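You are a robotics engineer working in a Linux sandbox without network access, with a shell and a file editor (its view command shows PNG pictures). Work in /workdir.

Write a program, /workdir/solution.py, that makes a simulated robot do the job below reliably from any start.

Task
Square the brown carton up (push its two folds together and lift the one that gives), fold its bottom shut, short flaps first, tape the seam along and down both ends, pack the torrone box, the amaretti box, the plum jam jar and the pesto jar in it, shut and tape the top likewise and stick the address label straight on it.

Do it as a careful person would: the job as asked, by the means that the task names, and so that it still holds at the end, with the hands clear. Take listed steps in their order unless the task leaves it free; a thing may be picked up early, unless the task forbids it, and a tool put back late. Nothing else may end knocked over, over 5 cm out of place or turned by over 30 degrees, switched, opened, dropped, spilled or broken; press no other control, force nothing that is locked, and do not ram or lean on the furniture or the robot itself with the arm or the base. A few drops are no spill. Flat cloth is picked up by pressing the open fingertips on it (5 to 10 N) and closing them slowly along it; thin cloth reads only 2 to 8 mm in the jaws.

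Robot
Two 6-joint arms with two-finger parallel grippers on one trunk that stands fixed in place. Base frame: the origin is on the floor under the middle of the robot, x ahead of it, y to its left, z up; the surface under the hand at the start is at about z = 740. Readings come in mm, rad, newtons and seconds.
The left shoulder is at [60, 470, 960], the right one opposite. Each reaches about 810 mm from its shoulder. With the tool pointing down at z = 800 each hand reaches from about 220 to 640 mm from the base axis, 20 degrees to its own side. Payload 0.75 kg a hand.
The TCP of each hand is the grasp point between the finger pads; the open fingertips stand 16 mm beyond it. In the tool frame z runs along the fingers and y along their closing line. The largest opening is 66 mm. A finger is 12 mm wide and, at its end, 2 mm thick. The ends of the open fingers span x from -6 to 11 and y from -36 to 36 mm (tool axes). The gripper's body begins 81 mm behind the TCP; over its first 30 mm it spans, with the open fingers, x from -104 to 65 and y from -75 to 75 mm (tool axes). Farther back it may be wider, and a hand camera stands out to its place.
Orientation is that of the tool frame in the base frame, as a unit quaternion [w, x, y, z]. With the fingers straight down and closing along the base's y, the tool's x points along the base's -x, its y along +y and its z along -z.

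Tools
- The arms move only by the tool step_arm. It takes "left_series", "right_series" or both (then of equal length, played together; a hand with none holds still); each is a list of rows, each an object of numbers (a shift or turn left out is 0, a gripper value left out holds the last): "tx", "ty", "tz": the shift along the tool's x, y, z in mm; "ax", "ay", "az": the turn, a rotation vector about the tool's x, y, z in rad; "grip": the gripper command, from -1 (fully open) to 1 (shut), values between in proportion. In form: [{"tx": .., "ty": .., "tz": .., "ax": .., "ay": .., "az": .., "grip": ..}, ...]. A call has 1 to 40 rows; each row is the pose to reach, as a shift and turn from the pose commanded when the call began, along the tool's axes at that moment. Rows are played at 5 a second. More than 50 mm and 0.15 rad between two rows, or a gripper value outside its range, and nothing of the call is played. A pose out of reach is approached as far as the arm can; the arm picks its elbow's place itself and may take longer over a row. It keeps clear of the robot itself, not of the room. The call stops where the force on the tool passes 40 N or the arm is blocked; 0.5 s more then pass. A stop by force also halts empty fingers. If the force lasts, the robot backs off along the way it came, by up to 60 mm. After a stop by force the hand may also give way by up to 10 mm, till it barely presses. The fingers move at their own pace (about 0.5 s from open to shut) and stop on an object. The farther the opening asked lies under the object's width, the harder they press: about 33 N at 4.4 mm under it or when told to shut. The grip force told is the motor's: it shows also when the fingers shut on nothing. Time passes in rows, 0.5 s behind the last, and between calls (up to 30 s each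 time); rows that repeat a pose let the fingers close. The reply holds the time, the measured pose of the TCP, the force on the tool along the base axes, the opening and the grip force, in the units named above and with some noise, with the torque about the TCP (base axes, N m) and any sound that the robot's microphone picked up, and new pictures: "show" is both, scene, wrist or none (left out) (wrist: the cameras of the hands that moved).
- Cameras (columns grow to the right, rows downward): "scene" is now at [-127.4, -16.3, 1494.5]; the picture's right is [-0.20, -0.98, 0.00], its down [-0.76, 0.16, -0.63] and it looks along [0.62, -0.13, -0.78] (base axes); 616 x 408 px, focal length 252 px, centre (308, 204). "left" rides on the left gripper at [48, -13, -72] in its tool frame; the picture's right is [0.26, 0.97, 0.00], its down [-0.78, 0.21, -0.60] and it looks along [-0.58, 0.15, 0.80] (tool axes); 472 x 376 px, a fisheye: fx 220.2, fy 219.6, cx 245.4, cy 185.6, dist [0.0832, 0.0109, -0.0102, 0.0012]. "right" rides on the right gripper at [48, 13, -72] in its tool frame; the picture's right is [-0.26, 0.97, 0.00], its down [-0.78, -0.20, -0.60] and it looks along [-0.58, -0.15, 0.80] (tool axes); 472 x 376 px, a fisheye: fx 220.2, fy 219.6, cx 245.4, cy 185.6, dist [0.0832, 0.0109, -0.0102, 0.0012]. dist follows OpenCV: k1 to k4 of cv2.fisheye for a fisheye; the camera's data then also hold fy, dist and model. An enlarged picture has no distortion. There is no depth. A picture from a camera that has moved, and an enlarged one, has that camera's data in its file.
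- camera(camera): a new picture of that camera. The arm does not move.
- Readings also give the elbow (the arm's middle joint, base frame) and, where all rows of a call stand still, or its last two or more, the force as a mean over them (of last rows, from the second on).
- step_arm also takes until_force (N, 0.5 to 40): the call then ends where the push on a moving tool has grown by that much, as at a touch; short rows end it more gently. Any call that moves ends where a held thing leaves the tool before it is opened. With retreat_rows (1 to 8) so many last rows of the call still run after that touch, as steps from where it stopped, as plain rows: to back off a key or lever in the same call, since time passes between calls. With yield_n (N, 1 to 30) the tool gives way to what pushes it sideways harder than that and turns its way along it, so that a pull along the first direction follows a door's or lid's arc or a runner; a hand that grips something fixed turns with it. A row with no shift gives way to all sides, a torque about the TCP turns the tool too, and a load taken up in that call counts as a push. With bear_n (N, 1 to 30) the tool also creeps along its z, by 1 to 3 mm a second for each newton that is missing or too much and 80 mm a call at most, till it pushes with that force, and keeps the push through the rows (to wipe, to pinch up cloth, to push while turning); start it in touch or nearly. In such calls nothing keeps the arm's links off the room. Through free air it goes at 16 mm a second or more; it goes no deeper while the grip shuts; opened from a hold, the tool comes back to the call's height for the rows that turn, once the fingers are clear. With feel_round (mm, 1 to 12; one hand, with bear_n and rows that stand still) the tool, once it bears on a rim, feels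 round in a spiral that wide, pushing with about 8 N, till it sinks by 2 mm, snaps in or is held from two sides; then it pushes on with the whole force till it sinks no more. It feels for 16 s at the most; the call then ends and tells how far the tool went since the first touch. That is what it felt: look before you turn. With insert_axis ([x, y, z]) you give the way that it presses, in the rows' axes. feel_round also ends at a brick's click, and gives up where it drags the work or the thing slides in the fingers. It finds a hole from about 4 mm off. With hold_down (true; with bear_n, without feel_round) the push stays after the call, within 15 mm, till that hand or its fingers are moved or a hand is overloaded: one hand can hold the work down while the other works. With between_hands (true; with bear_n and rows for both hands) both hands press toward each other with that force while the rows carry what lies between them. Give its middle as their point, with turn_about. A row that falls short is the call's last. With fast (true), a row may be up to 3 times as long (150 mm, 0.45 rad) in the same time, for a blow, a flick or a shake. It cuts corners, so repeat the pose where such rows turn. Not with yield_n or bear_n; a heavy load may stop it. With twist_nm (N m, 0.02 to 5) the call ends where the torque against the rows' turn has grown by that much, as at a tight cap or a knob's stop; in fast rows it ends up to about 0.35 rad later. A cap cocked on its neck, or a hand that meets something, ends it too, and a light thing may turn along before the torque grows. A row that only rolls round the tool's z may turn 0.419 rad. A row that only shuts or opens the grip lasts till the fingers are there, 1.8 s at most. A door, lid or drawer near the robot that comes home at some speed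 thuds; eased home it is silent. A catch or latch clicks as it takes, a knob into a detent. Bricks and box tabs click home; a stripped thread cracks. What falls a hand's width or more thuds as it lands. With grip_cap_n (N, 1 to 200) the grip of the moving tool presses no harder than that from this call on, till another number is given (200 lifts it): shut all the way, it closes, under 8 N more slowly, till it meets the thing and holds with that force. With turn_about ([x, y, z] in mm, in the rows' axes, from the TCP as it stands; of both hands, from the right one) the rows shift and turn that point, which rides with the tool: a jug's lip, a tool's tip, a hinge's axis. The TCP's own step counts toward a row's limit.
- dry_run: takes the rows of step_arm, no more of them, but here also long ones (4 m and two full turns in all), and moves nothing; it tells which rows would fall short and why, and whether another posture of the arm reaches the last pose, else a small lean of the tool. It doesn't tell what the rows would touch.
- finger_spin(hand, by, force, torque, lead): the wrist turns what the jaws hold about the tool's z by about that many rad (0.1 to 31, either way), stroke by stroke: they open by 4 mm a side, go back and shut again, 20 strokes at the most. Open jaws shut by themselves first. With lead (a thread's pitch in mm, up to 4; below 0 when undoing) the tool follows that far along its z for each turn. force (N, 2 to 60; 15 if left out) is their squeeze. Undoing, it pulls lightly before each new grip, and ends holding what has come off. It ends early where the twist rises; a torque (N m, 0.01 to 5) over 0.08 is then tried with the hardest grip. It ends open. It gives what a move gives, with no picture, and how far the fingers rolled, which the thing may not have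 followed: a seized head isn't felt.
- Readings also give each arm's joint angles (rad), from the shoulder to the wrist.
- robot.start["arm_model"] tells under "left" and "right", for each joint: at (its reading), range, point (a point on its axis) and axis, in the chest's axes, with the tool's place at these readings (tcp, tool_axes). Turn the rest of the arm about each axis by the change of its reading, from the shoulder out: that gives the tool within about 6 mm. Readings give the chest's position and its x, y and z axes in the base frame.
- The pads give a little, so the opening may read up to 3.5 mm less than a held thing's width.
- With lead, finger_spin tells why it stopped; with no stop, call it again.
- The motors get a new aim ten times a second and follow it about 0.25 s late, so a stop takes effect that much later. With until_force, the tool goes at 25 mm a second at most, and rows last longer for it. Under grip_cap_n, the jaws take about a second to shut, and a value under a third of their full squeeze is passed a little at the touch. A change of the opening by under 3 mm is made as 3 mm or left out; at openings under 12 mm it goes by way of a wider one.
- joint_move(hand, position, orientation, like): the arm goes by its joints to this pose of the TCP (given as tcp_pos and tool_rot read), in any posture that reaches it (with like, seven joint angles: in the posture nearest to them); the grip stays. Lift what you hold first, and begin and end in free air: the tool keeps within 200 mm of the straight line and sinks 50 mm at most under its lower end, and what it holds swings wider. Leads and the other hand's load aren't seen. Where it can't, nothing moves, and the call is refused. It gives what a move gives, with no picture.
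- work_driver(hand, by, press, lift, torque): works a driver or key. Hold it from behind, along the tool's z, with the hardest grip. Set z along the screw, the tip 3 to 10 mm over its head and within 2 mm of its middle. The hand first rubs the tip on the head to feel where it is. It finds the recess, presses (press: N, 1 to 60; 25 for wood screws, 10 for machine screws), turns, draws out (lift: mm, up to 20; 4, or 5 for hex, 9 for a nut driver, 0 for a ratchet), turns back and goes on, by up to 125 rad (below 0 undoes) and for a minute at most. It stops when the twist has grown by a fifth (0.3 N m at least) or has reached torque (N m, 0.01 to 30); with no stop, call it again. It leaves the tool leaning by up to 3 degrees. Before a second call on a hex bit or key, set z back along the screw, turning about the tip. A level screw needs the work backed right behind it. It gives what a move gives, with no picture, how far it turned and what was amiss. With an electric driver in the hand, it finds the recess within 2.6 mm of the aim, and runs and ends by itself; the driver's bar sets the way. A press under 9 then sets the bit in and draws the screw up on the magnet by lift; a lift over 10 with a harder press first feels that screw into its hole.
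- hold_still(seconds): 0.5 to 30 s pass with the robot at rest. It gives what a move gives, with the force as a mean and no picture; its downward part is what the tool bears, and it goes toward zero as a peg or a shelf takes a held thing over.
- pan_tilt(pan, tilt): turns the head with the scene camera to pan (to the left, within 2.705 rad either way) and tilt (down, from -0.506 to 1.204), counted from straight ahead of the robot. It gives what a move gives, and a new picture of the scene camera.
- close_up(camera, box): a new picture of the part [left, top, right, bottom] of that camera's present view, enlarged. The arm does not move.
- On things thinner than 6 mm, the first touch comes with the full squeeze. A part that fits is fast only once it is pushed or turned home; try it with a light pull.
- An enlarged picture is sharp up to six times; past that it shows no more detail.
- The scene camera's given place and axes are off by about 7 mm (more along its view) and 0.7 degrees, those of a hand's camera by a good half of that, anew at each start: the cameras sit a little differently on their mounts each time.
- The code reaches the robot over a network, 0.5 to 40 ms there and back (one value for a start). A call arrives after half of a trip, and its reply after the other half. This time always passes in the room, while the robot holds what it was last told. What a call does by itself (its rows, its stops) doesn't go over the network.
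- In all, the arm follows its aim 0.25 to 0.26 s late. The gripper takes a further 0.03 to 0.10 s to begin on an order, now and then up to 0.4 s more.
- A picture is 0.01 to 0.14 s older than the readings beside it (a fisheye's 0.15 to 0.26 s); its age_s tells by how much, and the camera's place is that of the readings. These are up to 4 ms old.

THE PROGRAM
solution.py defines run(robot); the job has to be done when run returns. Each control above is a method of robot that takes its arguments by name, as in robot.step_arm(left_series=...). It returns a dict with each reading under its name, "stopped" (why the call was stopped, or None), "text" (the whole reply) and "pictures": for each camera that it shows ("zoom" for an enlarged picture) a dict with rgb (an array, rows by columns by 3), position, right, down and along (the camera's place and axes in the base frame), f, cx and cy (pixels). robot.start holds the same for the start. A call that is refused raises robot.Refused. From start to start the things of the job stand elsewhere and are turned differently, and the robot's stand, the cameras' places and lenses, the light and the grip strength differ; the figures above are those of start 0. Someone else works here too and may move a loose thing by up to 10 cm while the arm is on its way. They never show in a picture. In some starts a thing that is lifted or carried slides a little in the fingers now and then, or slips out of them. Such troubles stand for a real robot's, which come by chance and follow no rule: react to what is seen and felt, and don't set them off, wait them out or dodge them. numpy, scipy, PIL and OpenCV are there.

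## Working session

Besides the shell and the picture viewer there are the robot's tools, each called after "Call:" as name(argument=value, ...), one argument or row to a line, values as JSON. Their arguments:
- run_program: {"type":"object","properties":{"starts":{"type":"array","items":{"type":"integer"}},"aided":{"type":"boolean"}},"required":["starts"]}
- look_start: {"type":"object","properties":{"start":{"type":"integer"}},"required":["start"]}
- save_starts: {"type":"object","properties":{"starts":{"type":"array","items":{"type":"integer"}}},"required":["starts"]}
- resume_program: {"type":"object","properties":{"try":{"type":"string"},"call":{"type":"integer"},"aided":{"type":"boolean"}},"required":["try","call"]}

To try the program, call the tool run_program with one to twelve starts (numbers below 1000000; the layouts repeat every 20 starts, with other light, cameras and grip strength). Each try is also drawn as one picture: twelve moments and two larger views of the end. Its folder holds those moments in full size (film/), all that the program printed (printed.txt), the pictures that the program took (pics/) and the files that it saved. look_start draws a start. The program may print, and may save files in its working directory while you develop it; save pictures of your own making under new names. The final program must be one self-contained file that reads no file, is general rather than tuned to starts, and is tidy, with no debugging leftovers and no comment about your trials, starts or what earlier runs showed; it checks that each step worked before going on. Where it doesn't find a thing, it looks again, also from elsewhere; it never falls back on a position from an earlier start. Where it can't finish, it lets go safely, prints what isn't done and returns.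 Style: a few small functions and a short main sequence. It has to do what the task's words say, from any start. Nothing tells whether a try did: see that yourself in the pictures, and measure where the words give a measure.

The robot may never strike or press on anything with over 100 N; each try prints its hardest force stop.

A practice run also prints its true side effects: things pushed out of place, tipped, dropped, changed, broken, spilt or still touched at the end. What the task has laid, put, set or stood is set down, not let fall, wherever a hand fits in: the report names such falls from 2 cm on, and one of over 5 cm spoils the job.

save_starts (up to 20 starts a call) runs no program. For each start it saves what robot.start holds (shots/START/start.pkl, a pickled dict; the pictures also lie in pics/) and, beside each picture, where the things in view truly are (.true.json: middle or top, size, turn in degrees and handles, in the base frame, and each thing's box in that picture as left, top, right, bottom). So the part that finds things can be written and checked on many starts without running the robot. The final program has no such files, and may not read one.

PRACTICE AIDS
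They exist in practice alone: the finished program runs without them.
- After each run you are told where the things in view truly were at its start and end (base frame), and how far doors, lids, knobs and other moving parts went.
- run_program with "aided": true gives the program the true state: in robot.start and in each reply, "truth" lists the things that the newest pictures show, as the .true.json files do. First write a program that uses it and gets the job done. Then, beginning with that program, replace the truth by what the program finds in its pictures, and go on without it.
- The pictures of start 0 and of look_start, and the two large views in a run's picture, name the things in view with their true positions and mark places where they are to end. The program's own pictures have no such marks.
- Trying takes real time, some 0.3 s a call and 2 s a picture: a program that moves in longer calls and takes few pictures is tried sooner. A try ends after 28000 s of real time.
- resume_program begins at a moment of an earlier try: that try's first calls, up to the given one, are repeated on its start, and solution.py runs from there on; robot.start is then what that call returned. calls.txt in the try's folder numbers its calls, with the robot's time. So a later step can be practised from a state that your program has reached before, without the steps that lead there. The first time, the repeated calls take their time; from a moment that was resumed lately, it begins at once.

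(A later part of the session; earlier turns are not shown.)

```bash
cd /workdir; cat src/p3.py src/p4.py
```

```text
# -------------------------------------------------------------------------------------------------------- vision

TABLE_COLOUR = vec(120, 148, 168)
Edges = namedtuple('Edges', 'owner local points outward outer')


class Style(namedtuple('Style', 'inside outside step inner_reach', defaults=(None, 4, 0))):
    """How a thing looks: its colours, those beside it (None: any other), the spacing of points on its outline,
    and within what reach the edges between its own parts are trusted."""

    def around(self, colour):
        return self.outside(colour) if self.outside else anything(colour) & ~self.inside(colour)


def warmth(colour):
    return np.log((colour[..., 0] + 6) / (colour[..., 2] + 6))


def greenness(colour):
    return np.log((colour[..., 1] + 6) / np.sqrt((colour[..., 0] + 6) * (colour[..., 2] + 6)))


def is_table(colour):
    return (np.abs(warmth(colour) + 0.44) < 0.26) & (greenness(colour) > -0.02) & (colour[..., 2] > 60)


def off_table(colour):
    return anything(colour) & ~is_table(colour)


def is_card(colour):
    return (np.abs(warmth(colour) - 0.62) < 0.38) & (greenness(colour) > -0.05) & (colour[..., 0] > 40)


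def is_lit_card(colour):
    return is_card(colour) | (warmth(colour) > 0.08) & (colour[..., 0] > 200)


def is_red(colour):
    return (warmth(colour) > 0.45) & (greenness(colour) < -0.2 * warmth(colour))


def is_orange(colour):
    return (warmth(colour) > 0.5) & (np.abs(greenness(colour)) < 0.25 * warmth(colour))


def is_blue(colour):
    return (warmth(colour) < -0.25) & (greenness(colour) < -0.02) & (colour[..., 2] > 60)


def is_white(colour):
    return (np.abs(warmth(colour) - 0.05) < 0.2) & (colour.min(-1) > 140)


def is_lid(colour):
    return (warmth(colour) > -0.16) & (colour[..., 1] > 70)


def is_metal(colour):
    return is_lid(colour) & ~is_orange(colour)


def is_jar(colour):
    return off_table(colour) & ~is_orange(colour) & ~is_blue(colour)


def anything(colour):
    return np.isfinite(colour[..., 0])


class Picture:
    """A picture with its camera's place; fix corrects the place that the robot told."""

    def __init__(self, data, fix, balance=1.0):
        self.data, self.balance = data, balance
        self.told = axes(data['right'], data['down'], data['along'], data['position'])
        self.pose = fix @ self.told

    @cached_property
    def image(self):
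        return cv2.GaussianBlur((self.data['rgb'] * self.balance).astype(np.float32), (0, 0), 0.7)

    @property
    def eye(self):
        return self.pose[:3, 3]

    def pixels(self, points):
        x, y, z = np.moveaxis((points - self.eye) @ self.pose[:3, :3], -1, 0)
        data, scale = self.data, 1 / np.maximum(z, 1e-3)
        if data.get('model') == 'fisheye':
            radius = np.hypot(x, y) + 1e-9
            angle = np.minimum(np.arctan2(radius, z), 1.5)
            scale = angle * np.polyval([*data['dist'][::-1], 1], angle ** 2) / radius
        return np.stack([data['cx'] + data['f'] * x * scale, data['cy'] + data.get('fy', data['f']) * y * scale], -1)

    def colours(self, points):
        """The colours at which a table of points is seen; NaN outside the picture."""
        pixels = (self.pixels(points) - 0.5).astype(np.float32)
        return cv2.remap(self.image, pixels, None, cv2.INTER_LINEAR, borderValue=(np.nan,) * 3)

    def from_above(self, xs, ys, z=TABLE):
        return self.colours(np.stack(np.broadcast_arrays(xs[:, None], ys, z), -1))


@cache
def prism(sides):
    """Face normals of the prism whose faces lie at distance 1, and its edges with the two faces of each."""
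    angles = np.arange(sides) * 2 * np.pi / sides
    normals = np.r_[np.c_[np.cos(angles), np.sin(angles), 0 * angles], [(0, 0, 1), (0, 0, -1)]]
    corners = apply(rz(180 / sides), normals[:sides]) / np.cos(np.pi / sides)
    top, bottom, edges = corners + (0, 0, 1), corners - (0, 0, 1), []
    for i in range(sides):
        edges += [(top[i - 1], top[i], i, sides), (bottom[i - 1], bottom[i], i, sides + 1),
                  (top[i], bottom[i], i, (i + 1) % sides)]
    return normals, edges


def first_hit(eye, points, parts):
    """Share of the way from the eye to each point at which a part is first met; inf where none is."""
    hit = np.full(len(points), np.inf)
    for pose, half, sides in parts:
        faces = pose[:3, :3] / half @ prism(sides)[0].T
        slope = (points - eye) @ faces + 1e-12
        share = (1 - (eye - pose[:3, 3]) @ faces) / slope
        near, far = np.where(slope < 0, share, 0).max(1), np.where(slope > 0, share, np.inf).min(1)
        hit = np.where(near < far, np.minimum(hit, near), hit)
    return hit


def on_parts(parts, owner, local):
    poses = vec(*(part.pose for part in parts))[owner]
    return np.einsum('nij,nj->ni', poses[:, :3, :3], local) + poses[:, :3, 3]


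def outline(parts, eye, step, hidden_by=()):
    """Visible points on the parts' outlines; outer marks those with none of the parts behind them."""
    found = []
    for number, (pose, half, sides) in enumerate(parts):
        normals, edges = prism(sides)
        view = apply(inv(pose), eye)
        facing = normals @ (view / half) > 1
        for a, b, one, other in edges:
            a, b = a * half, b * half
            if facing[one] != facing[other] and (sides > 4 or norm(b - a) > 6):
                count = 1 + int(norm(b - a) / step)
                out = unit(np.cross(b - a, a - view))
                out = pose[:3, :3] @ out * np.sign(out @ a)
                found += [(number, a + (b - a) * (i + 0.5) / count, out) for i in range(count)]
    owner, local, outward = map(np.array, zip(*found))
    points = on_parts(parts, owner, local)
    hit = first_hit(eye, points + 0.3 * outward, parts)
    outer = np.isinf(hit) & np.isinf(first_hit(eye, points + 5 * outward, parts))
    seen = (hit > 1) & (first_hit(eye, points, hidden_by) > 1)
    return Edges(owner[seen], local[seen], points[seen], outward[seen], outer[seen])


def colour_steps(picture, edges, reach, style):
    """For each edge point the offset in mm and the strength of the sharpest fitting colour step within reach."""
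    check(len(edges.points), 'a thing is hidden')
    quarter = np.median(norm(edges.points - picture.eye, axis=1)) / picture.data['f'] / 4
    count = 10 + int(max(6, reach / quarter))
    offsets = np.arange(-count, count + 1) * quarter
    colours = picture.colours(edges.points[:, None] + offsets[:, None] * edges.outward[:, None])
    within, beyond = colours[:, :-20], colours[:, 20:]
    strength = np.sum((colours[:, 7:-13] - colours[:, 13:-7]) * unit(within - beyond + 1e-3), 2)
    fitting = style.inside(within) & np.where(edges.outer[:, None], style.around(beyond), style.inside(beyond))
    strength = np.where(fitting & np.isfinite(strength), strength, 0)
    return offsets[10:-10][strength.argmax(1)], strength.max(1)


def edge_planes(picture, parts, reach, style, hidden_by=()):
    """The edges found near the parts' outline, each as the normal of a plane through the camera, in its axes."""
    edges = outline(parts, picture.eye, style.step, hidden_by)
    offset, strength = colour_steps(picture, edges, reach, style)
    good = (strength > 4) & (edges.outer | (reach < style.inner_reach))
    rays = edges.points - picture.eye
    normals = edges.outward - rays * (offset / np.sum(rays ** 2, 1))[:, None]
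    return edges.owner[good], edges.local[good], normals[good] @ picture.pose[:3, :3]


def plane_misses(pose, parts, owner, local, normals):
    return np.sum((on_parts(parts, owner, local) - pose[:3, 3]) @ pose[:3, :3] * normals, 1)


def robust_solve(misses, x, prior, spread, scale):
    """A few Gauss-Newton steps in which misses beyond scale count less and less."""
    for _ in range(3):
        now = misses(x)
        slopes = vec(*(misses(x + nudge) - now for nudge in 0.01 * np.eye(len(x)))) / 0.01
        weighted = slopes / (1 + (now / scale) ** 2)
        x = x - np.linalg.solve(weighted @ slopes.T + np.diag(spread ** -2.0),
                                weighted @ now + (x - prior) / spread ** 2)
    return x


def fit(shape, x, spread, pictures, style, hidden_by, reaches=(14, 7, 3.5, 2.5)):
    """Fits shape(x) to the edges in the pictures; returns x and the share of its visible outline that is confirmed."""
    def misses(x):
        parts = shape(x)
        return np.concatenate([plane_misses(picture.pose, parts, *planes) for picture, planes in zip(pictures, found)])

    prior = x
    for reach in reaches:
        found = [edge_planes(picture, shape(x), reach, style, hidden_by) for picture in pictures]
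        x = robust_solve(misses, x, prior, spread, reach / 4)
    confirmed, expected = 0, 0
    for picture in pictures:
        edges = outline(shape(x), picture.eye, style.step, hidden_by)
        offset, strength = colour_steps(picture, edges, 4, style)
        confirmed += np.sum(edges.outer & (strength > 4) & (np.abs(offset) < 2.5))
        expected += np.sum(edges.outer & anything(picture.colours(edges.points[None])[0]))
    return x, confirmed / max(expected, 25)


def sweep(picture, shape, trials, places, style):
    """Tries the shape in each trial state at all these places, and returns the state in which its outline suits best."""
    options = []
    for trial in trials:
        edges = outline(shape(np.r_[places.mean(0), trial]), picture.eye, 2 * style.step)
        points, outward = edges.points[edges.outer], edges.outward[edges.outer] * style.step
        moved = points + np.c_[places - places.mean(0), np.zeros(len(places))][:, None]
        score = np.mean([style.inside(picture.colours(moved - margin * outward))
                         & style.around(picture.colours(moved + margin * outward)) for margin in (0.75, 1.75)], (0, 2))
        options.append((score.max(), np.r_[places[score.argmax()], trial]))
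    return max(options, key=lambda option: option[0])[1]


# -------------------------------------------------------------------------------------------------------- things

LENGTH, WIDTH, CARD, FLAP = 230.0, 160.0, 3.5, 81.5
LONG_WALL, SHORT_WALL = 55.6, 52.0
NEAR, RIGHT, FAR, LEFT = range(4)
HUB, HANDLE = at(-104.5, 59.5), at(-182, 33.5, -6)
LABEL_HEIGHT = 75.0


class Thing:
    """Something on the table. Its state x begins with its place and its yaw.

    solid gives the room that it takes up, visible the parts to look for, screens those that may hide them.
    """
    spread = vec(30, 30, 15)
    enough = 0.4
    x, loose, dropped = None, (), False

    def first_guess(self):
        return np.zeros(3)

    def pose_of(self, x):
        return spot(*x[:3])

    @property
    def pose(self):
        return self.pose_of(self.x)

    def put(self, pose):
        self.x = np.r_[pose[:2, 3], yaw_of(pose), self.x[3:]]

    @property
    def rough_style(self):
        return self.style

    def trials(self, x, turns):
        return [[turn] for turn in turns]

    def visible(self, x):
        return self.solid(x)

    def screens(self, x):
        return []

    def likely(self, picture, places):
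        return np.full(len(places), True)


class Box(Thing):
    style, spread = Style(off_table, is_table), vec(1, 1, 2)
    turns = span(-90, 80, 10)
    region = (205, 700), (-220, 560)
    squeeze, opening, mass = 10, 66, 0.1
    grasp_height, grasp_turns = 17, (0, 180)
    fallen = False

    def __init__(self, name, colour, size):
        self.name, self.colour, self.size = name, colour, vec(*size)

    def solid(self, x):
        length, width, height = self.size
        return [block(spot(*x[:3]), (-length / 2, length / 2), (-width / 2, width / 2), (0, height))]

    @property
    def rough_style(self):
        return Style(self.colour)

    @property
    def thickness(self):
        return self.size[1]

    def grasps(self, for_work):
        return [at(z=self.grasp_height) @ rz(turn) @ ry(lean) @ DOWN
                for lean in ([0] if for_work else [0, 25, -25]) for turn in self.grasp_turns]

    def top_colours(self, picture, places, height):
        points = np.c_[places, np.full(len(places), TABLE + height)]
        return picture.colours(points[:, None] + grid((-12, 0, 12), (-12, 0, 12), [0]))

    def likely(self, picture, places):
        return self.colour(self.top_colours(picture, places, self.size[2])).mean(1) > 0.3


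class Jar(Box):
    """x goes on with its tilt: 0 standing, 90 fallen over with its lid toward its yaw."""
    rough_style = Style(is_jar)
    squeeze, mass = 15, 0.15
    grasp_height, grasp_turns = 29, span(0, 330, 30)

    def first_guess(self):
        return np.zeros(4)

    @property
    def spread(self):
        return vec(2, 2, 4 if self.fallen else 1e-3, 1e-3)

    @property
    def fallen(self):
        return self.x is not None and self.x[3] > 45

    def pose_of(self, x):
        return spot(*x[:3]) @ (at(z=26) @ ry(90) @ at(z=-30) if x[3] > 45 else at())

    def trials(self, x, turns):
        if self.dropped:
            return [(0, 0), *grid(span(0, 345, 15), [90])]
        return grid(turns, [90]) if self.fallen else [(0, 0)]

    def solid(self, x):
        return [disc(self.pose_of(x), 27, (0, 60))]

    def visible(self, x):
        return [disc(self.pose_of(x), 23.5, (4, 60))]

    def grasps(self, for_work):
        if self.fallen and not for_work:
            return [at(z=22) @ ry(-lean) @ rz(turn) @ DOWN @ at(z=3) for lean in (45, 55, 35, 90) for turn in (0, 180)]
        return super().grasps(for_work)

    def likely(self, picture, places):
        if self.dropped or self.fallen:
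            return is_jar(self.top_colours(picture, places, 30)).mean(1) > 0.3
        return super().likely(picture, places)


class Label(Thing):
    """The label on its feeder; its x axis runs along it, away from the end that stands over the feeder's edge."""
    name, style = 'label', Style(is_white)
    turns = span(-50, 50, 10)
    region = (400, 720), (-100, 350)

    def solid(self, x):
        return [block(spot(*x[:3]), (-33, 87), (-62, 62), (0, LABEL_HEIGHT))] + self.visible(x)

    def visible(self, x):
        return [block(spot(*x[:3]), (-57, 57), (-38, 38), (LABEL_HEIGHT, LABEL_HEIGHT + 0.2))]


class Leaflet(Thing):
    """The sheet that leans at the back of the table; its place is the middle of its foot."""
    name, style = 'leaflet', Style(is_lid, is_table, 10)
    turns = span(-15, 15, 5)
    region = (480, 840), (-480, 120)
    enough = 0.15

    def solid(self, x):
        return [block(spot(*x[:3]) @ ry(27), (0, 100), (-210, 210), (0, 297))]

    def visible(self, x):
        return [block(spot(*x[:3]) @ ry(27), (0, 2), (-210, 210), (0, 120))]


class Gun(Thing):
    """Its place is that of its hub. Its own frame lies in the roller, x from the handle to the roller, z to the hub."""
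    name, style = 'tape gun', Style(is_red, None, 5, 20)
    turns = span(-50, 70, 6)
    region = (320, 700), (-820, -200)
    squeeze, opening, thickness, mass = 200, 45, 22, 0.3

    def frame(self, x):
        return spot(*x[:3]) @ at(z=29) @ inv(HUB)

    def grasps(self, for_work):
        return [at(z=29) @ inv(HUB) @ HANDLE @ turn for turn in ([rx(180)] if for_work else [DOWN, rx(180)])]

    def solid(self, x):
        return self.dull_parts(self.frame(x)) + self.red_parts(self.frame(x))

    def visible(self, x):
        return self.red_parts(self.frame(x))

    def screens(self, x):
        return self.dull_parts(self.frame(x))

    @staticmethod
    def red_parts(frame):
        return [disc(frame @ HUB, 37, (24, 24.5)), block(frame, (-295, -166), (23, 44), (-18, 18))]

    @staticmethod
    def dull_parts(frame):
        return [disc(frame @ HUB, 54.5, (-25, 23.5)), disc(frame, 12, (-25, 25)),
                block(frame, (-170, 0), (-5, 45), (-29, -25))]


class Carton(Thing):
    """x goes on with the angle of its walls and those of its four upper flaps, counted inward from straight up.

    Lying, its place is the middle of the wall underneath; standing, it is its own middle, with y along the seam.
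    loose names the flaps that have been bent since they were last seen.
    """
    name = 'carton'
    turns = span(-48, 48, 6)
    region = (260, 560), (-380, 80)
    enough = 0.45
    stance = 'flat'

    def first_guess(self):
        return vec(0, 0, 0, 2, 0, 0, 0, 0)

    @property
    def style(self):
        return Style(is_card, is_table, 8, 4) if self.stance in ('flat', 'lying') else Style(is_lit_card, None, 8, 4)

    @property
    def spread(self):
        walls, flaps = {'flat': (1e-3, 1e-3), 'lying': (5, 1e-3)}.get(self.stance, (0.7, 3))
        return vec(30, 30, 15, walls, *[flaps] * 4)

    def trials(self, x, turns):
        return grid(turns, span(6, 86, 10) if self.stance == 'lying' else [x[3]],
                    *([x[4 + wall], *[-60, 0, 50] * (wall in self.loose)] for wall in range(4)))

    def with_flaps_read(self, x, picture, hidden_by):
        """x with each loose flap at the angle at which its free edges show best."""
        def score(wall, angle):
            others = self.solid(np.r_[x[:4 + wall], angle, x[5 + wall:]])
            edges = outline([others.pop(3 * wall + 1)], picture.eye, 6, hidden_by + others)
            edges = Edges(*(values[edges.local[:, 2] > 8 - FLAP / 2] for values in edges))
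            strengths = colour_steps(picture, edges, 3, Style(is_lit_card, anything))[1] if len(edges.points) else []
            return np.minimum(strengths, 20).sum() / (len(strengths) + 10) + 2 * (abs(angle - x[4 + wall]) < 6)

        x = x.copy()
        for wall in self.loose:
            x[4 + wall] = max(span(-80, 92 if wall in (NEAR, FAR) else 120, 4), key=partial(score, wall))
        return x

    def middle(self, x):
        if self.stance in ('flat', 'lying'):
            return spot(*x[:3]) @ at(z=CARD) @ rx(-x[3]) @ at(y=-WIDTH / 2) @ rx(x[3]) @ ry(-90)
        return spot(*x[:3]) @ at(z=LONG_WALL + (FLAP if self.stance == 'inverted' else CARD / 2))

    def walls(self, x):
        """For each wall its half length and height, and its frame: x along it, y inward, z up."""
        side = apply(rz(x[3]), (0, -WIDTH / 2, 0))
        corners = [vec(0, end * LENGTH / 2, 0) + way * side for end, way in ((1, -1), (-1, -1), (-1, 1), (1, 1))]
        return [(norm(b - a) / 2, height, self.middle(x) @ at(*(a + b) / 2) @ rz(np.degrees(
            np.arctan2(*(b - a)[1::-1]))) @ at(y=-CARD / 2))
            for (a, b), height in zip(pairwise(corners + corners[:1]), [LONG_WALL, SHORT_WALL] * 2)]

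    def solid(self, x):
        parts, card = [], (-CARD / 2, CARD / 2)
        for (length, height, frame), angle in zip(self.walls(x), x[4:]):
            below = 90 if self.stance == 'upright' else 0
            parts += [block(frame, (-length - 1.5, length + 1.5), card, (-height, height))]
            parts += [block(hinge, (1.5 - length, length - 1.5), card, (0, FLAP)) for hinge in (
                frame @ at(z=height) @ rx(-angle), frame @ ry(180) @ at(z=height) @ rx(-below))]
        return parts
```

```bash
cd /workdir; cat src/p5.py src/p6.py
```

```text
# ------------------------------------------------------------------------------------------------------ the robot

REST = vec(0, -0.1, 1.75, 0, 1.45, 0)
HEAD = -0.1, 0.9


class Rig:
    """The robot with what it knows: moves its arms and finds things."""

    def __init__(self, robot):
        self.robot = robot
        self.arms = self.left, self.right = Arm('left', robot.start), Arm('right', robot.start)
        self.head_errors, self.head_view, self.balance = np.zeros(6), None, {}
        self.carton, self.gun, self.label, self.leaflet = Carton(), Gun(), Label(), Leaflet()
        self.goods = [Box('torrone box', is_blue, (130, 45, 30)), Box('amaretti box', is_orange, (110, 55, 36)),
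                      Jar('plum jam jar', is_metal, (54, 54, 60)), Jar('pesto jar', is_metal, (54, 54, 60))]

    def call(self, control, **arguments):
        reply = getattr(self.robot, control)(**arguments)
        for arm in self.arms:
            arm.read(reply)
        return reply

    def wait(self, seconds):
        self.call('hold_still', seconds=seconds)

    def grip(self, arms, width, force=200):
        rows = [{'grip': 1 - width / 33}]
        self.call('step_arm', grip_cap_n=force, **{arm.name + '_series': rows for arm in arms})

    def play(self, paths, speed=180, turn=35, touch=False):
        """Moves the hands together in straight lines through their poses; with touch they may end up pressing."""
        steps = subdivide([[arm.pose if arm.aim is None else arm.aim, *path] for arm, path in paths.items()],
                          speed / 5, turn / 5)
        plans = [arm.plan(poses) for arm, poses in zip(paths, steps)]
        tcps = [plan.tcps[:1] + rows for plan, rows in zip(plans, subdivide([plan.tcps for plan in plans], 48, 8))]
        for first in range(0, len(tcps[0]) - 1, 40):
            stopped = self.call('step_arm', **{arm.name + '_series': rows_from(poses[first], poses[first + 1:first + 41])
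                                               for arm, poses in zip(paths, tcps)})['stopped']
            if stopped:
                self.recover(stopped, paths)
                done = (first + int(re.search(r'\d+', stopped)[0])) * len(steps[0]) // len(tcps[0])
                return self.play({arm: poses[done:] for arm, poses in zip(paths, steps)}, speed, turn, touch)
        for arm, plan in zip(paths, plans):
            arm.aim, arm.command, arm.heading = plan[1:]
            if not touch:
                arm.note_free()

    def recover(self, stopped, moving):
        """A stop resets both commands. Work can go on only if it took a mere touch for a hold that was lost."""
        pressing = {arm: [arm.aim] for arm in self.arms if arm not in moving and arm.aim is not None}
        for arm in self.arms:
            arm.command = arm.q + arm.lead(arm.q, 0)
            arm.note_free()
        check('held thing' in stopped and not any(arm.held for arm in self.arms if arm.name + ' hand' in stopped),
              f'a move was stopped ({stopped})')
        if pressing:
            self.play(pressing, speed=40, touch=True)

    def reach(self, paths, **pace):
        """As play, but goes on till the hands have really arrived."""
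        for limit in (13, 9, 8):
            self.play(paths, **pace)
            misses = {arm: distance(arm.pose, path[-1]) for arm, path in paths.items()}
            check(max(misses.values()) < limit, 'a hand is held up')
            paths = {arm: path[-1:] for arm, path in paths.items() if misses[arm] > 1.2}
            if not paths:
                return

    def push(self, paths, **pace):
        """Follows the poses against a load, aiming beyond each by as much as the soft arms have given way."""
        for poses in zip(*paths.values()):
            self.play({arm: [arm.beyond(pose)] for arm, pose in zip(paths, poses)}, touch=True, **pace)

    def things(self):
        return [thing for thing in (self.carton, self.gun, self.label, self.leaflet, *self.goods)
                if thing.x is not None and thing not in (self.left.held, self.right.held)]

    def solids(self, *spared):
        return [part for thing in self.things() if thing not in spared for part in thing.solid(thing.x)]

    def obstacles(self, *spared):
        return [TABLE_TOP, TRUNK, *self.solids(*spared)]

    def other(self, arm):
        return self.right if arm is self.left else self.left

    def clearance(self, arm, track, parts):
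        bodies = [arm.body(q) for q in track]
        points, thickness = (np.concatenate(values) for values in zip(*bodies))
        return (gaps(points, parts) - thickness).min()

    def room(self, paths, *spared, also=()):
        """How near the arms come to things along these paths; -inf where they cannot follow them."""
        least, parts = np.inf, [TRUNK, *self.solids(*spared), *also]
        for arm, path in paths.items():
            track = arm.track(path)
            if track is None:
                return -np.inf
            least = min(least, self.clearance(arm, track, parts), self.clearance(arm, track, [TABLE_TOP]) + 20)
        return least

    def both(self, path_of):
        return {arm: path_of(arm.side) for arm in self.arms}

    def route(self, arm, goal):
        """A way through free air for the joints: straight, else by postures drawn back from its two ends."""
        parts, start = self.obstacles() + self.other(arm).parts(), arm.q
        needed = min(25, self.clearance(arm, [start, goal], parts) - 3)

        def free(a, b):
            track = np.linspace(a, b, 2 + int(norm(b - a) / 0.08))
            return arm.slack(track[1:]).min() > 0 and self.clearance(arm, track, parts) >= needed

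        def exits(q):
            shifts = grid((0, -0.35, 0.35), (-0.15, -0.3, -0.55), (0, -0.45), [0], [0], [0])
            return [q] + [via for via in (*q + shifts, np.r_[REST[:3], q[3:]]) if free(q, via)]

        def length(way):
            return sum(norm((b - a) * (1, 1, 1, 0.4, 0.4, 0.2)) for a, b in pairwise([start, *way, goal]))

        if free(start, goal):
            return [goal]
        for way in sorted(product(exits(start), exits(goal)), key=length):
            if free(*way):
                return [*way, goal]
        raise Trouble(f'the {arm.name} arm has no free way')

    def swing(self, arm, goal, limit=1.3):
        """Turns the joints evenly to the goal, in pieces so short that the robot takes no way of its own."""
        count = int(np.ceil(np.abs((goal - arm.q) * (1, 1, 1, 1, 1, 0.5)).max() / limit - 0.02))
        for q in np.linspace(arm.q, goal, count + 1)[1:]:
            command = q + arm.lead(q, np.sign(q - arm.q))
            tcp = arm.tcp(command)
            try:
                stopped = self.call('joint_move', hand=arm.name, position=tcp[:3, 3].tolist(),
                                    orientation=np.roll(Rotation.from_matrix(tcp[:3, :3]).as_quat(), 1).tolist(),
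                                    like=np.insert(command, 2, 0).tolist())['stopped']
            except self.robot.Refused as refusal:
                check(limit > 0.4, f'the robot refused a move ({refusal})')
                return self.swing(arm, goal, limit / 2)
            arm.command = command
            arm.note_free()
            check(not stopped, f'a move was stopped ({stopped})')

    def travel_to(self, arm, goal):
        for q in self.route(arm, goal):
            self.swing(arm, q)

    def travel(self, paths):
        """Takes each hand to its first pose, in a posture from which it can follow the others."""
        for arm, path in paths.items():
            track = arm.track(path)
            check(track is not None, f'the {arm.name} arm cannot reach its work')
            self.travel_to(arm, track[0])

    def rest(self, *arms):
        for arm in arms or self.arms:
            self.travel_to(arm, REST)

    def picture(self, camera, data, fix):
        """The first picture of each camera sets its white balance, by the table."""
        if camera not in self.balance:
            colours = Picture(data, fix).from_above(span(280, 600, 8), span(-600, 350, 8))
            table = np.median(colours[(warmth(colours) < -0.12) & (colours[..., 2] > 70)], 0)
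            self.balance[camera] = TABLE_COLOUR / table * table.mean() / TABLE_COLOUR.mean()
        return Picture(data, fix, self.balance[camera])

    def head_fix(self, errors):
        told = self.head_view.told
        return told @ at(*errors[:3]) @ turned(*errors[3:]) @ inv(told)

    def turn_head(self, pan, tilt):
        self.head_view = self.picture('scene', self.call('pan_tilt', pan=pan, tilt=tilt)['pictures']['scene'], at())

    def overview(self):
        return self.picture('scene', self.robot.camera(camera='scene')['pictures']['scene'],
                            self.head_fix(self.head_errors))

    def zoom(self, points, margin):
        """An enlarged picture from the head that takes in these points with a margin round them."""
        view = Picture(self.head_view.data, self.head_fix(self.head_errors))
        pixels, frame = view.pixels(points), vec(*view.data['rgb'].shape[1::-1])
        margin = margin * view.data['f'] / norm(points.mean(0) - view.eye)
        half = frame * np.clip(((np.ptp(pixels, axis=0) / 2 + margin) / frame).max(), 1 / 12, 0.5)
        middle = np.clip((pixels.min(0) + pixels.max(0)) / 2, half, frame - half)
        box = np.r_[middle - half, middle + half].round().astype(int).tolist()
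        return self.picture('scene', self.robot.close_up(camera='scene', box=box)['pictures']['zoom'],
                            self.head_fix(self.head_errors))

    def hand_view(self, arm):
        self.wait(0.5)
        data = self.robot.camera(camera=arm.name)['pictures'][arm.name]
        return self.picture(arm.name, data, arm.camera_fix(arm.q, arm.errors))

    def measure(self, thing, x, picture):
        """Fits the thing from x on in a picture, and takes the result over if the picture bears it out."""
        hidden_by = [TRUNK, *self.left.parts(), *self.right.parts(), *thing.screens(x)]
        try:
            x, share = fit(thing.visible, x, thing.spread, [picture], thing.style, hidden_by)
            for _ in thing.loose:
                x = thing.with_flaps_read(x, picture, hidden_by)
                x, share = fit(thing.visible, x, thing.spread, [picture], thing.style, hidden_by)
        except Trouble:
            return False
        if share >= thing.enough:
            thing.x, thing.loose, thing.dropped = x, (), False
        return share >= thing.enough

    def search(self, thing, picture, x, region, turns):
        """The likeliest state of the thing in a region, leaving out where other things are."""
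        places = grid(*(span(*ends, thing.style.step * 1.25) for ends in region))
        places = places[gaps(np.c_[places, np.full(len(places), TABLE + 10)], self.solids(thing)) > 15]
        places = places[thing.likely(picture, places)] if len(places) else places
        return sweep(picture, thing.visible, thing.trials(x, turns), places, thing.rough_style) if len(places) else x

    def look_near(self, thing, x, arm=None):
        """Looks for the thing close to x, from the head or from a hand."""
        picture = self.hand_view(arm) if arm else self.zoom(corners(thing.visible(x)), 50)
        x = self.search(thing, picture, x, x[:2, None] + (-30, 30), x[2] + span(-12, 12, 4))
        return self.measure(thing, x, picture)

    def look_round(self, thing):
        """Looks for the thing round where it last was, then wherever it may be."""
        picture, x = self.overview(), thing.first_guess() if thing.x is None else thing.x
        near = [] if thing.x is None else [(x[:2, None] + (-140, 140), x[2] + vec(*thing.turns))]
        return any(self.look_near(thing, self.search(thing, picture, x, region, turns))
                   for region, turns in [*near, (thing.region, thing.turns)])

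    def find(self, thing):
        """Finds the thing; if need be with the head turned elsewhere. Returns how far it is from where it was."""
        before = thing.x
        found = before is not None and not thing.dropped and self.look_near(thing, before) or self.look_round(thing)
        if not found:
            self.turn_head(np.arctan2(np.mean(thing.region[1]), 550), 1.0)
            found = self.look_round(thing)
            self.turn_head(*HEAD)
        check(found, f'the {thing.name} is not to be seen')
        return np.inf if before is None else norm(thing.x[:2] - before[:2]) + abs(thing.x[2] - before[2])


# ----------------------------------------------------------------------------------------------------- the survey

ARM_ERRORS = vec(1.2, 0.6, 0.6, 4, 2.5, 1.5, 5, 5, 4, 0.5, 0.5, 3, 3, 6, 0.3, 0.3, 0.3)
HEAD_ERRORS = vec(4, 4, 14, 0.5, 0.5, 0.5)


def viewpoints(rig, arm, target, count):
    """Postures, as unlike as possible, in which the hand's camera looks at the target."""
    options = []
    low, high = (-70, -70, -180, 0, -180, 270), (70, 70, 180, 55, 180, 470)
    for x, y, side, slant, roll, back in np.random.default_rng(0).uniform(low, high, (900, 6)):
        pose = at(*target + (x, y, 0)) @ rz(side) @ ry(slant) @ DOWN @ rz(roll) @ at(z=-back) @ ry(17) @ at(-45, 0, 88)
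        if len(options) < 5 * count and pose[2, 3] > 900 and pose[0, 3] > 230:
            options += [q for q in arm.postures(pose) if q[4] > 0.3 and abs(q[3]) < 1.8 and arm.slack(q) > 0.3
                        and rig.clearance(arm, [q], rig.obstacles()) > 50]
    chosen = [arm.q]
    for _ in range(count):
        chosen.append(max(options, key=lambda q: norm((q - chosen) * (3, 2, 2, 1.5, 1.5, 0.7), axis=1).min()))
    return sorted(chosen[1:], key=lambda q: q[5])


def gather_views(rig):
    """Pictures of the flat carton: both halves from the head, and many from each hand, with its arm and joints."""
    points = corners(rig.carton.solid(rig.carton.x))
    along = apply(inv(rig.carton.pose), points)[:, 1]
    views = [(None, None, rig.zoom(points[half], 40)) for half in (along > -125, along < -35)]
    for arm in rig.arms:
        for q in viewpoints(rig, arm, points.mean(0), 12):
            rig.travel_to(arm, q)
            views.append((arm, arm.q, rig.hand_view(arm)))
        rig.rest(arm)
    return views


def calibrate(rig, views):
    """Fits the errors of both arms and of all cameras, so that the views agree on where the carton lies."""
    carton = rig.carton

    def unpack(x):
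        errors = {None: x[3:9], rig.left: x[9:26], rig.right: x[26:]}
        fixes = [arm.camera_fix(q, errors[arm]) if arm else rig.head_fix(errors[None]) for arm, q, _ in views]
        return carton.solid(np.r_[x[:3], carton.x[3:]]), [fix @ view[2].told for fix, view in zip(fixes, views)]

    def misses(x):
        parts, poses = unpack(x)
        return 2 * np.concatenate([plane_misses(pose, parts, *planes) for pose, planes in zip(poses, found)])

    x = prior = np.r_[carton.x[:3], np.zeros(40)]
    for reach in (32, 20, 10, 5, 3):
        parts, poses = unpack(x)
        for (_, _, picture), pose in zip(views, poses):
            picture.pose = pose
        found = [edge_planes(view[2], parts, reach, carton.style._replace(inner_reach=0)) for view in views]
        x = robust_solve(misses, x, prior, np.r_[30, 30, 5, HEAD_ERRORS, ARM_ERRORS, ARM_ERRORS], reach / 2)
    carton.x[:3], rig.head_errors, rig.left.errors, rig.right.errors = np.split(x, (3, 9, 26))
    agreeing = [np.sum(np.abs(plane_misses(pose, parts, *planes)) < 2) > 40 for pose, planes in zip(poses, found)]
    check(np.mean(agreeing) > 0.9, 'the views of the flat carton do not agree')


def table_edges(rig):
    """x of the table's near edge, as far as the trunk lets it be seen, and y of its right and left edges."""
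    picture, xs, ys = rig.overview(), span(180, 330, 3), span(-1100, 700, 4)
    near = xs[np.argmax(is_table(picture.from_above(xs, span(-650, 340, 6))).mean(1) > 0.3)]
    seen = ys[is_table(picture.from_above(span(290, 620, 6), ys)).mean(0) > 0.3]
    return near if near > 238 else 195, seen[0], seen[-1]


def tell_jars_apart(rig):
    """The plum jam has a golden lid, the pesto a silver one; the rim shows it even where the top glares."""
    def rim_warmth(x):
        rim = apply(spot(*x[:3]), [apply(rz(turn), (22, 0, 54)) for turn in span(0, 350, 10)])
        return np.nanmean(warmth(rig.zoom(rim, 50).colours(rim[None])))

    plum, pesto = rig.goods[2:]
    pesto.x, plum.x = sorted((plum.x, pesto.x), key=rim_warmth)


def choose_places(rig):
    """Where to open, pack and tape the carton: on the table, near the robot and within reach of both arms."""
    x = np.clip(rig.edges[0] + 95, 325, 355)
    rig.opening_place = spot(x + 5, min(-170, rig.label.x[1] - 280))
    rig.packing_place = spot(x, 30 - 0.6 * (360 - x))
    rig.taping_place = spot(np.clip(rig.edges[0] + 120, 335, 380), -204, 34)


def survey(rig):
    rig.rest()
    rig.turn_head(*HEAD)
    rig.find(rig.carton)
    rig.find(rig.leaflet)
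    calibrate(rig, gather_views(rig))
    check(rig.find(rig.carton) < 5, 'the carton was moved while it was measured')
    for thing in (rig.leaflet, rig.gun, rig.label, *rig.goods):
        rig.find(thing)
    tell_jars_apart(rig)
    rig.edges, rig.gun_home = table_edges(rig), rig.gun.x
    choose_places(rig)
```

```bash
cd /workdir; cat src/p8.py
```

```text
# ------------------------------------------------------------------------------------------------ goods and tools

HOVER = at(z=75)


def surface_points(parts, step=22):
    return np.concatenate([apply(pose, grid(*(span(-size, size, step) for size in half))) for pose, half, _ in parts])


def work_points(rig):
    """Points that the carton and the hands will pass before the goods are packed."""
    flats = [blend(rig.carton.pose, rig.opening_place, share) for share in span(0, 1, 0.34)]
    room = [block(flat, (-140, 140), (-278, 118), (10, 10)) for flat in flats]
    room.append(block(rig.packing_place, (-155, 155), (-200, 190), (20, 20)))
    hands = []
    for side in (-1, 1):
        hands += [on_flat(flat, side) for flat in flats]
        hands += [at_fold(rig.opening_place, side, 135 if side > 0 else -300, 5)]
        hands += [clasp(axis, side, gap) for gap in (107, 150)
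                  for axis in (rig.opening_place @ at(z=110), turning_goal(rig) @ ry(180))]
    return np.concatenate([surface_points(room), *(apply(hand, hand_points(60)) for hand in hands)])


def carrying(rig, thing, grasp, goal):
    """The way of the hand that takes the thing to the goal, as low as the other things allow."""
    start = thing.pose
    own = apply(inv(start), surface_points(thing.solid(thing.x), 28))
    for height in (2, 12) if thing is rig.gun else (14, 50, 78, 95):
        way = [at(z=height) @ blend(start, goal, share) for share in span(0, 1, 0.1)]
        if gaps(np.concatenate([apply(pose, own) for pose in way]), rig.solids(thing)).min() > 8:
            break
    return [HOVER @ start @ grasp, start @ grasp, way[0] @ grasp, way[-1] @ grasp, at(z=-1.5) @ goal @ grasp,
            HOVER @ goal @ grasp]


def roomiest(rig, arm, paths, *spared):
    """The first path along which the arm has enough room, or else the one with the most; and that room."""
    best = -np.inf, None
    for path in paths:
        best = max(best, (rig.room({arm: path}, *spared), path), key=lambda option: option[0])
        if best[0] > 14:
            break
    return best


def take(rig, arm, thing, path):
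    """Takes hold of the thing at the second pose of the path, looking again on the way down from the first."""
    before = thing.pose
    rig.grip([arm], thing.opening)
    rig.travel({arm: path})
    for height in (35, 0):
        check(rig.look_near(thing, thing.x, arm) and near_enough(thing.pose, before, 15, 10),
              f'the {thing.name} was moved')
        grasp = thing.pose @ inv(before) @ path[1]
        rig.reach({arm: [at(z=height) @ grasp]}, speed=70)
    rig.grip([arm], 0, thing.squeeze)
    check(abs(arm.width + 1 - thing.thickness) < 4.5, f'the {thing.name} is not in the fingers')
    arm.held, arm.way, arm.load = thing, [grasp], apply(inv(arm.pose), surface_points(thing.solid(thing.x), 40))
    return grasp


def release(rig, arm, width):
    arm.held, arm.load, arm.mass = None, np.zeros((0, 3)), 0.0
    rig.grip([arm], width)


def carry(rig, arm, thing, path):
    """Takes the thing up and sets it down again at the last pose but one."""
    grasp = take(rig, arm, thing, path)
    arm.mass = 0 if thing is rig.gun else thing.mass
    arm.way += [at(z=path[2][2, 3] - path[1][2, 3]) @ grasp, *path[3:-2]]
    rig.play({arm: arm.way[1:2]}, speed=90)
    rig.reach({arm: path[3:-2]}, speed=130)
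    rig.reach({arm: [at(z=min(8, path[-3][2, 3] - path[-2][2, 3])) @ path[-2]]}, speed=90)
    rig.play({arm: [path[-2]]}, speed=25, touch=True)
    check(arm.holds, f'the {thing.name} slipped out')
    release(rig, arm, min(66, thing.thickness + 10))
    rig.play({arm: [path[-1]]}, speed=110)


def put_back(rig, arm):
    """Takes what the hand holds back along its way, and sets it down where it was taken up."""
    nearest = np.argmin([distance(arm.pose, pose) for pose in arm.way])
    rig.play({arm: [*arm.way[nearest:0:-1], at(z=8) @ arm.way[0]]}, speed=110)
    rig.play({arm: [at(z=-1.5) @ arm.way[0]]}, speed=25, touch=True)
    release(rig, arm, 66)


def move_to(rig, arm, thing, goals):
    """Moves the thing into the first of these states that the hand can take it to."""
    for x in goals:
        paths = (carrying(rig, thing, grasp, thing.pose_of(x)) for grasp in thing.grasps(False))
        room, path = roomiest(rig, arm, paths, thing)
        if room > -5:
            carry(rig, arm, thing, path)
            thing.x = x
            check(rig.look_near(thing, x, arm), f'the {thing.name} is not where it was set down')
            return
    raise Trouble(f'the {thing.name} cannot be moved out of the way')


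def grasping_room(rig, arm, thing, pose):
    return roomiest(rig, arm, ([HOVER @ pose @ grasp, pose @ grasp] for grasp in thing.grasps(False)), thing)[0]


def draw_out(rig, arm, thing):
    """Where there is no room for the fingers beside a thing, slides it clear with the fingertips on its top."""
    def clear(goal):
        parts = thing.solid(np.r_[goal[:2, 3], thing.x[2:]])
        return gaps(surface_points(parts), rig.solids(thing)).min() > 6 and grasping_room(rig, arm, thing, goal) > 14

    def path(turn):
        tips = at(z=thing.size[2]) @ rz(turn) @ DOWN
        start, end = thing.pose @ tips, goal @ tips
        return [HOVER @ start, at(z=10) @ start, at(z=-6) @ start, at(z=-6) @ end, HOVER @ end]

    if grasping_room(rig, arm, thing, thing.pose) > 4:
        return
    goals = (thing.pose @ rz(turn) @ at(y=shift) @ rz(-turn) for shift in (35, 50, 70) for turn in (0, 180, 45, 135, -45, -135))
    goal = next(filter(clear, goals), None)
    check(goal is not None, f'there is no room for the fingers beside the {thing.name}')
    rig.grip([arm], 0.3 * thing.size[0])
    way = roomiest(rig, arm, map(path, (90, -90)), thing)[1]
    rig.travel({arm: way})
    rig.reach({arm: way[1:2]})
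    rig.play({arm: way[2:4]}, speed=30, touch=True)
    rig.play({arm: way[4:]})
    thing.put(goal)
    check(rig.look_near(thing, thing.x, arm), f'the {thing.name} did not slide along')


def waits_well(rig, arm, thing, x, busy, margin):
    """Whether the thing would be on the table there, clear of the busy points and easy to take up."""
    def easy():
        if thing is rig.gun:
            return rig.room({arm: gun_pickup(rig, x + (margin, 0, -margin / 3))}, thing) > margin
        flaps = [block(rig.packing_place, (-158, 158), (-120, 120), (105, 150)),
                 block(rig.packing_place, (-82, 82), (-193, 193), (105, 145))]
        hands = (thing.pose_of(x) @ grasp for grasp in thing.grasps(True))
        return any(rig.room({arm: [at(z=172) @ hand, hand]}, thing, also=flaps) > margin for hand in hands)

    parts, (near, right, left) = thing.solid(x), rig.edges
    points = corners(parts)
    return (points[:, 0].min() > near - 20 + margin and right + margin < points[:, 1].min()
            and points[:, 1].max() < left - 1.5 * margin and gaps(busy, parts).min() > margin
            and gaps(surface_points(parts), rig.solids(thing)).min() > 2 * margin and easy())


def stand_up(rig, jar, busy):
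    """Stands a fallen jar up again; where the hand has no room for that, lays it down another way first."""
    places = sorted(grid(span(280, 560, 20), span(200, 440, 20)), key=lambda place: norm(place - jar.x[:2]))
    places = list(islice((place for place in places if waits_well(rig, rig.left, jar, np.r_[place, 0, 0], busy, 14)), 4))
    goals = [np.r_[place, yaw, tilt] for tilt in (0, 90) for place in places for yaw in (90, 0, -90, 180)]
    for _ in range(2):
        if jar.fallen:
            move_to(rig, rig.left, jar, goals)
    check(not jar.fallen, f'the {jar.name} lies on its side')


def set_aside(rig, thing, busy):
    """Moves a thing to where it waits well, unless it does so already."""
    arm = rig.right if thing is rig.gun else rig.left
    rig.find(thing)
    if thing is not rig.gun and thing.fallen:
        stand_up(rig, thing, busy)
    if waits_well(rig, arm, thing, thing.x, busy, 6):
        return
    if thing is rig.gun:
        places = sorted(grid(span(430, 550, 30), span(-860, -520, 20), (0, 15)), key=lambda x: norm(x - thing.x))
    else:
        draw_out(rig, arm, thing)
        stances = ([0], [0]) if isinstance(thing, Jar) else ([0, 90],)
        places = sorted(grid(span(250, 580, 15), span(190, 460, 15), *stances), key=lambda x: -x[1] - 0.3 * x[0])
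    move_to(rig, arm, thing, (x for x in places if waits_well(rig, arm, thing, x, busy, 14)))


def make_room(rig):
    for thing in (rig.gun, *sorted(rig.goods, key=lambda thing: (isinstance(thing, Jar), thing.x[0]))):
        insist(rig, set_aside, thing, work_points(rig))


def pack(rig, thing, place):
    """Sets the thing down at a place in the carton; the fingers close along the seam."""
    arm, carton = rig.left, rig.carton

    def path(grasp, turn):
        hand = at(z=grasp[2, 3]) @ rz(turn) @ DOWN
        start, entry, goal = thing.pose @ grasp, carton.pose @ at(y=90, z=172) @ hand, carton.pose @ place @ hand
        return [HOVER @ start, start, at(z=172) @ start, entry, at(z=118) @ goal, at(z=-1.5) @ goal, at(z=118) @ goal]

    def best_way():
        paths = (path(*choice) for choice in product(thing.grasps(True), (0, 180)))
        return roomiest(rig, arm, (way for way in paths if rig.room({arm: way[1:3]}, thing) > -8), thing, carton)

    rig.find(carton)
    rig.find(thing)
    if thing.fallen or best_way()[0] < -8:
        set_aside(rig, thing, corners(carton.solid(carton.x)))
    room, way = best_way()
    check(room > -8, f'the hand cannot take the {thing.name} into the carton')
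    carry(rig, arm, thing, way)
    thing.x = None
    rig.play({arm: [way[3], at(y=140) @ way[3]]})


def push_along(rig, start, end):
    """Pushes a packed box toward the left end with the shut fingers."""
    arm, way = rig.left, [rig.carton.pose @ at(y=y, z=z) @ DOWN for y, z in ((start, 175), (start, 29), (end, 29))]
    rig.grip([arm], 0)
    rig.travel({arm: way})
    rig.reach({arm: way[:2]}, speed=120)
    rig.play({arm: way[2:]}, speed=40, touch=True)
    rig.play({arm: [at(y=-10) @ way[2], way[0], at(y=150) @ way[0]]})
```

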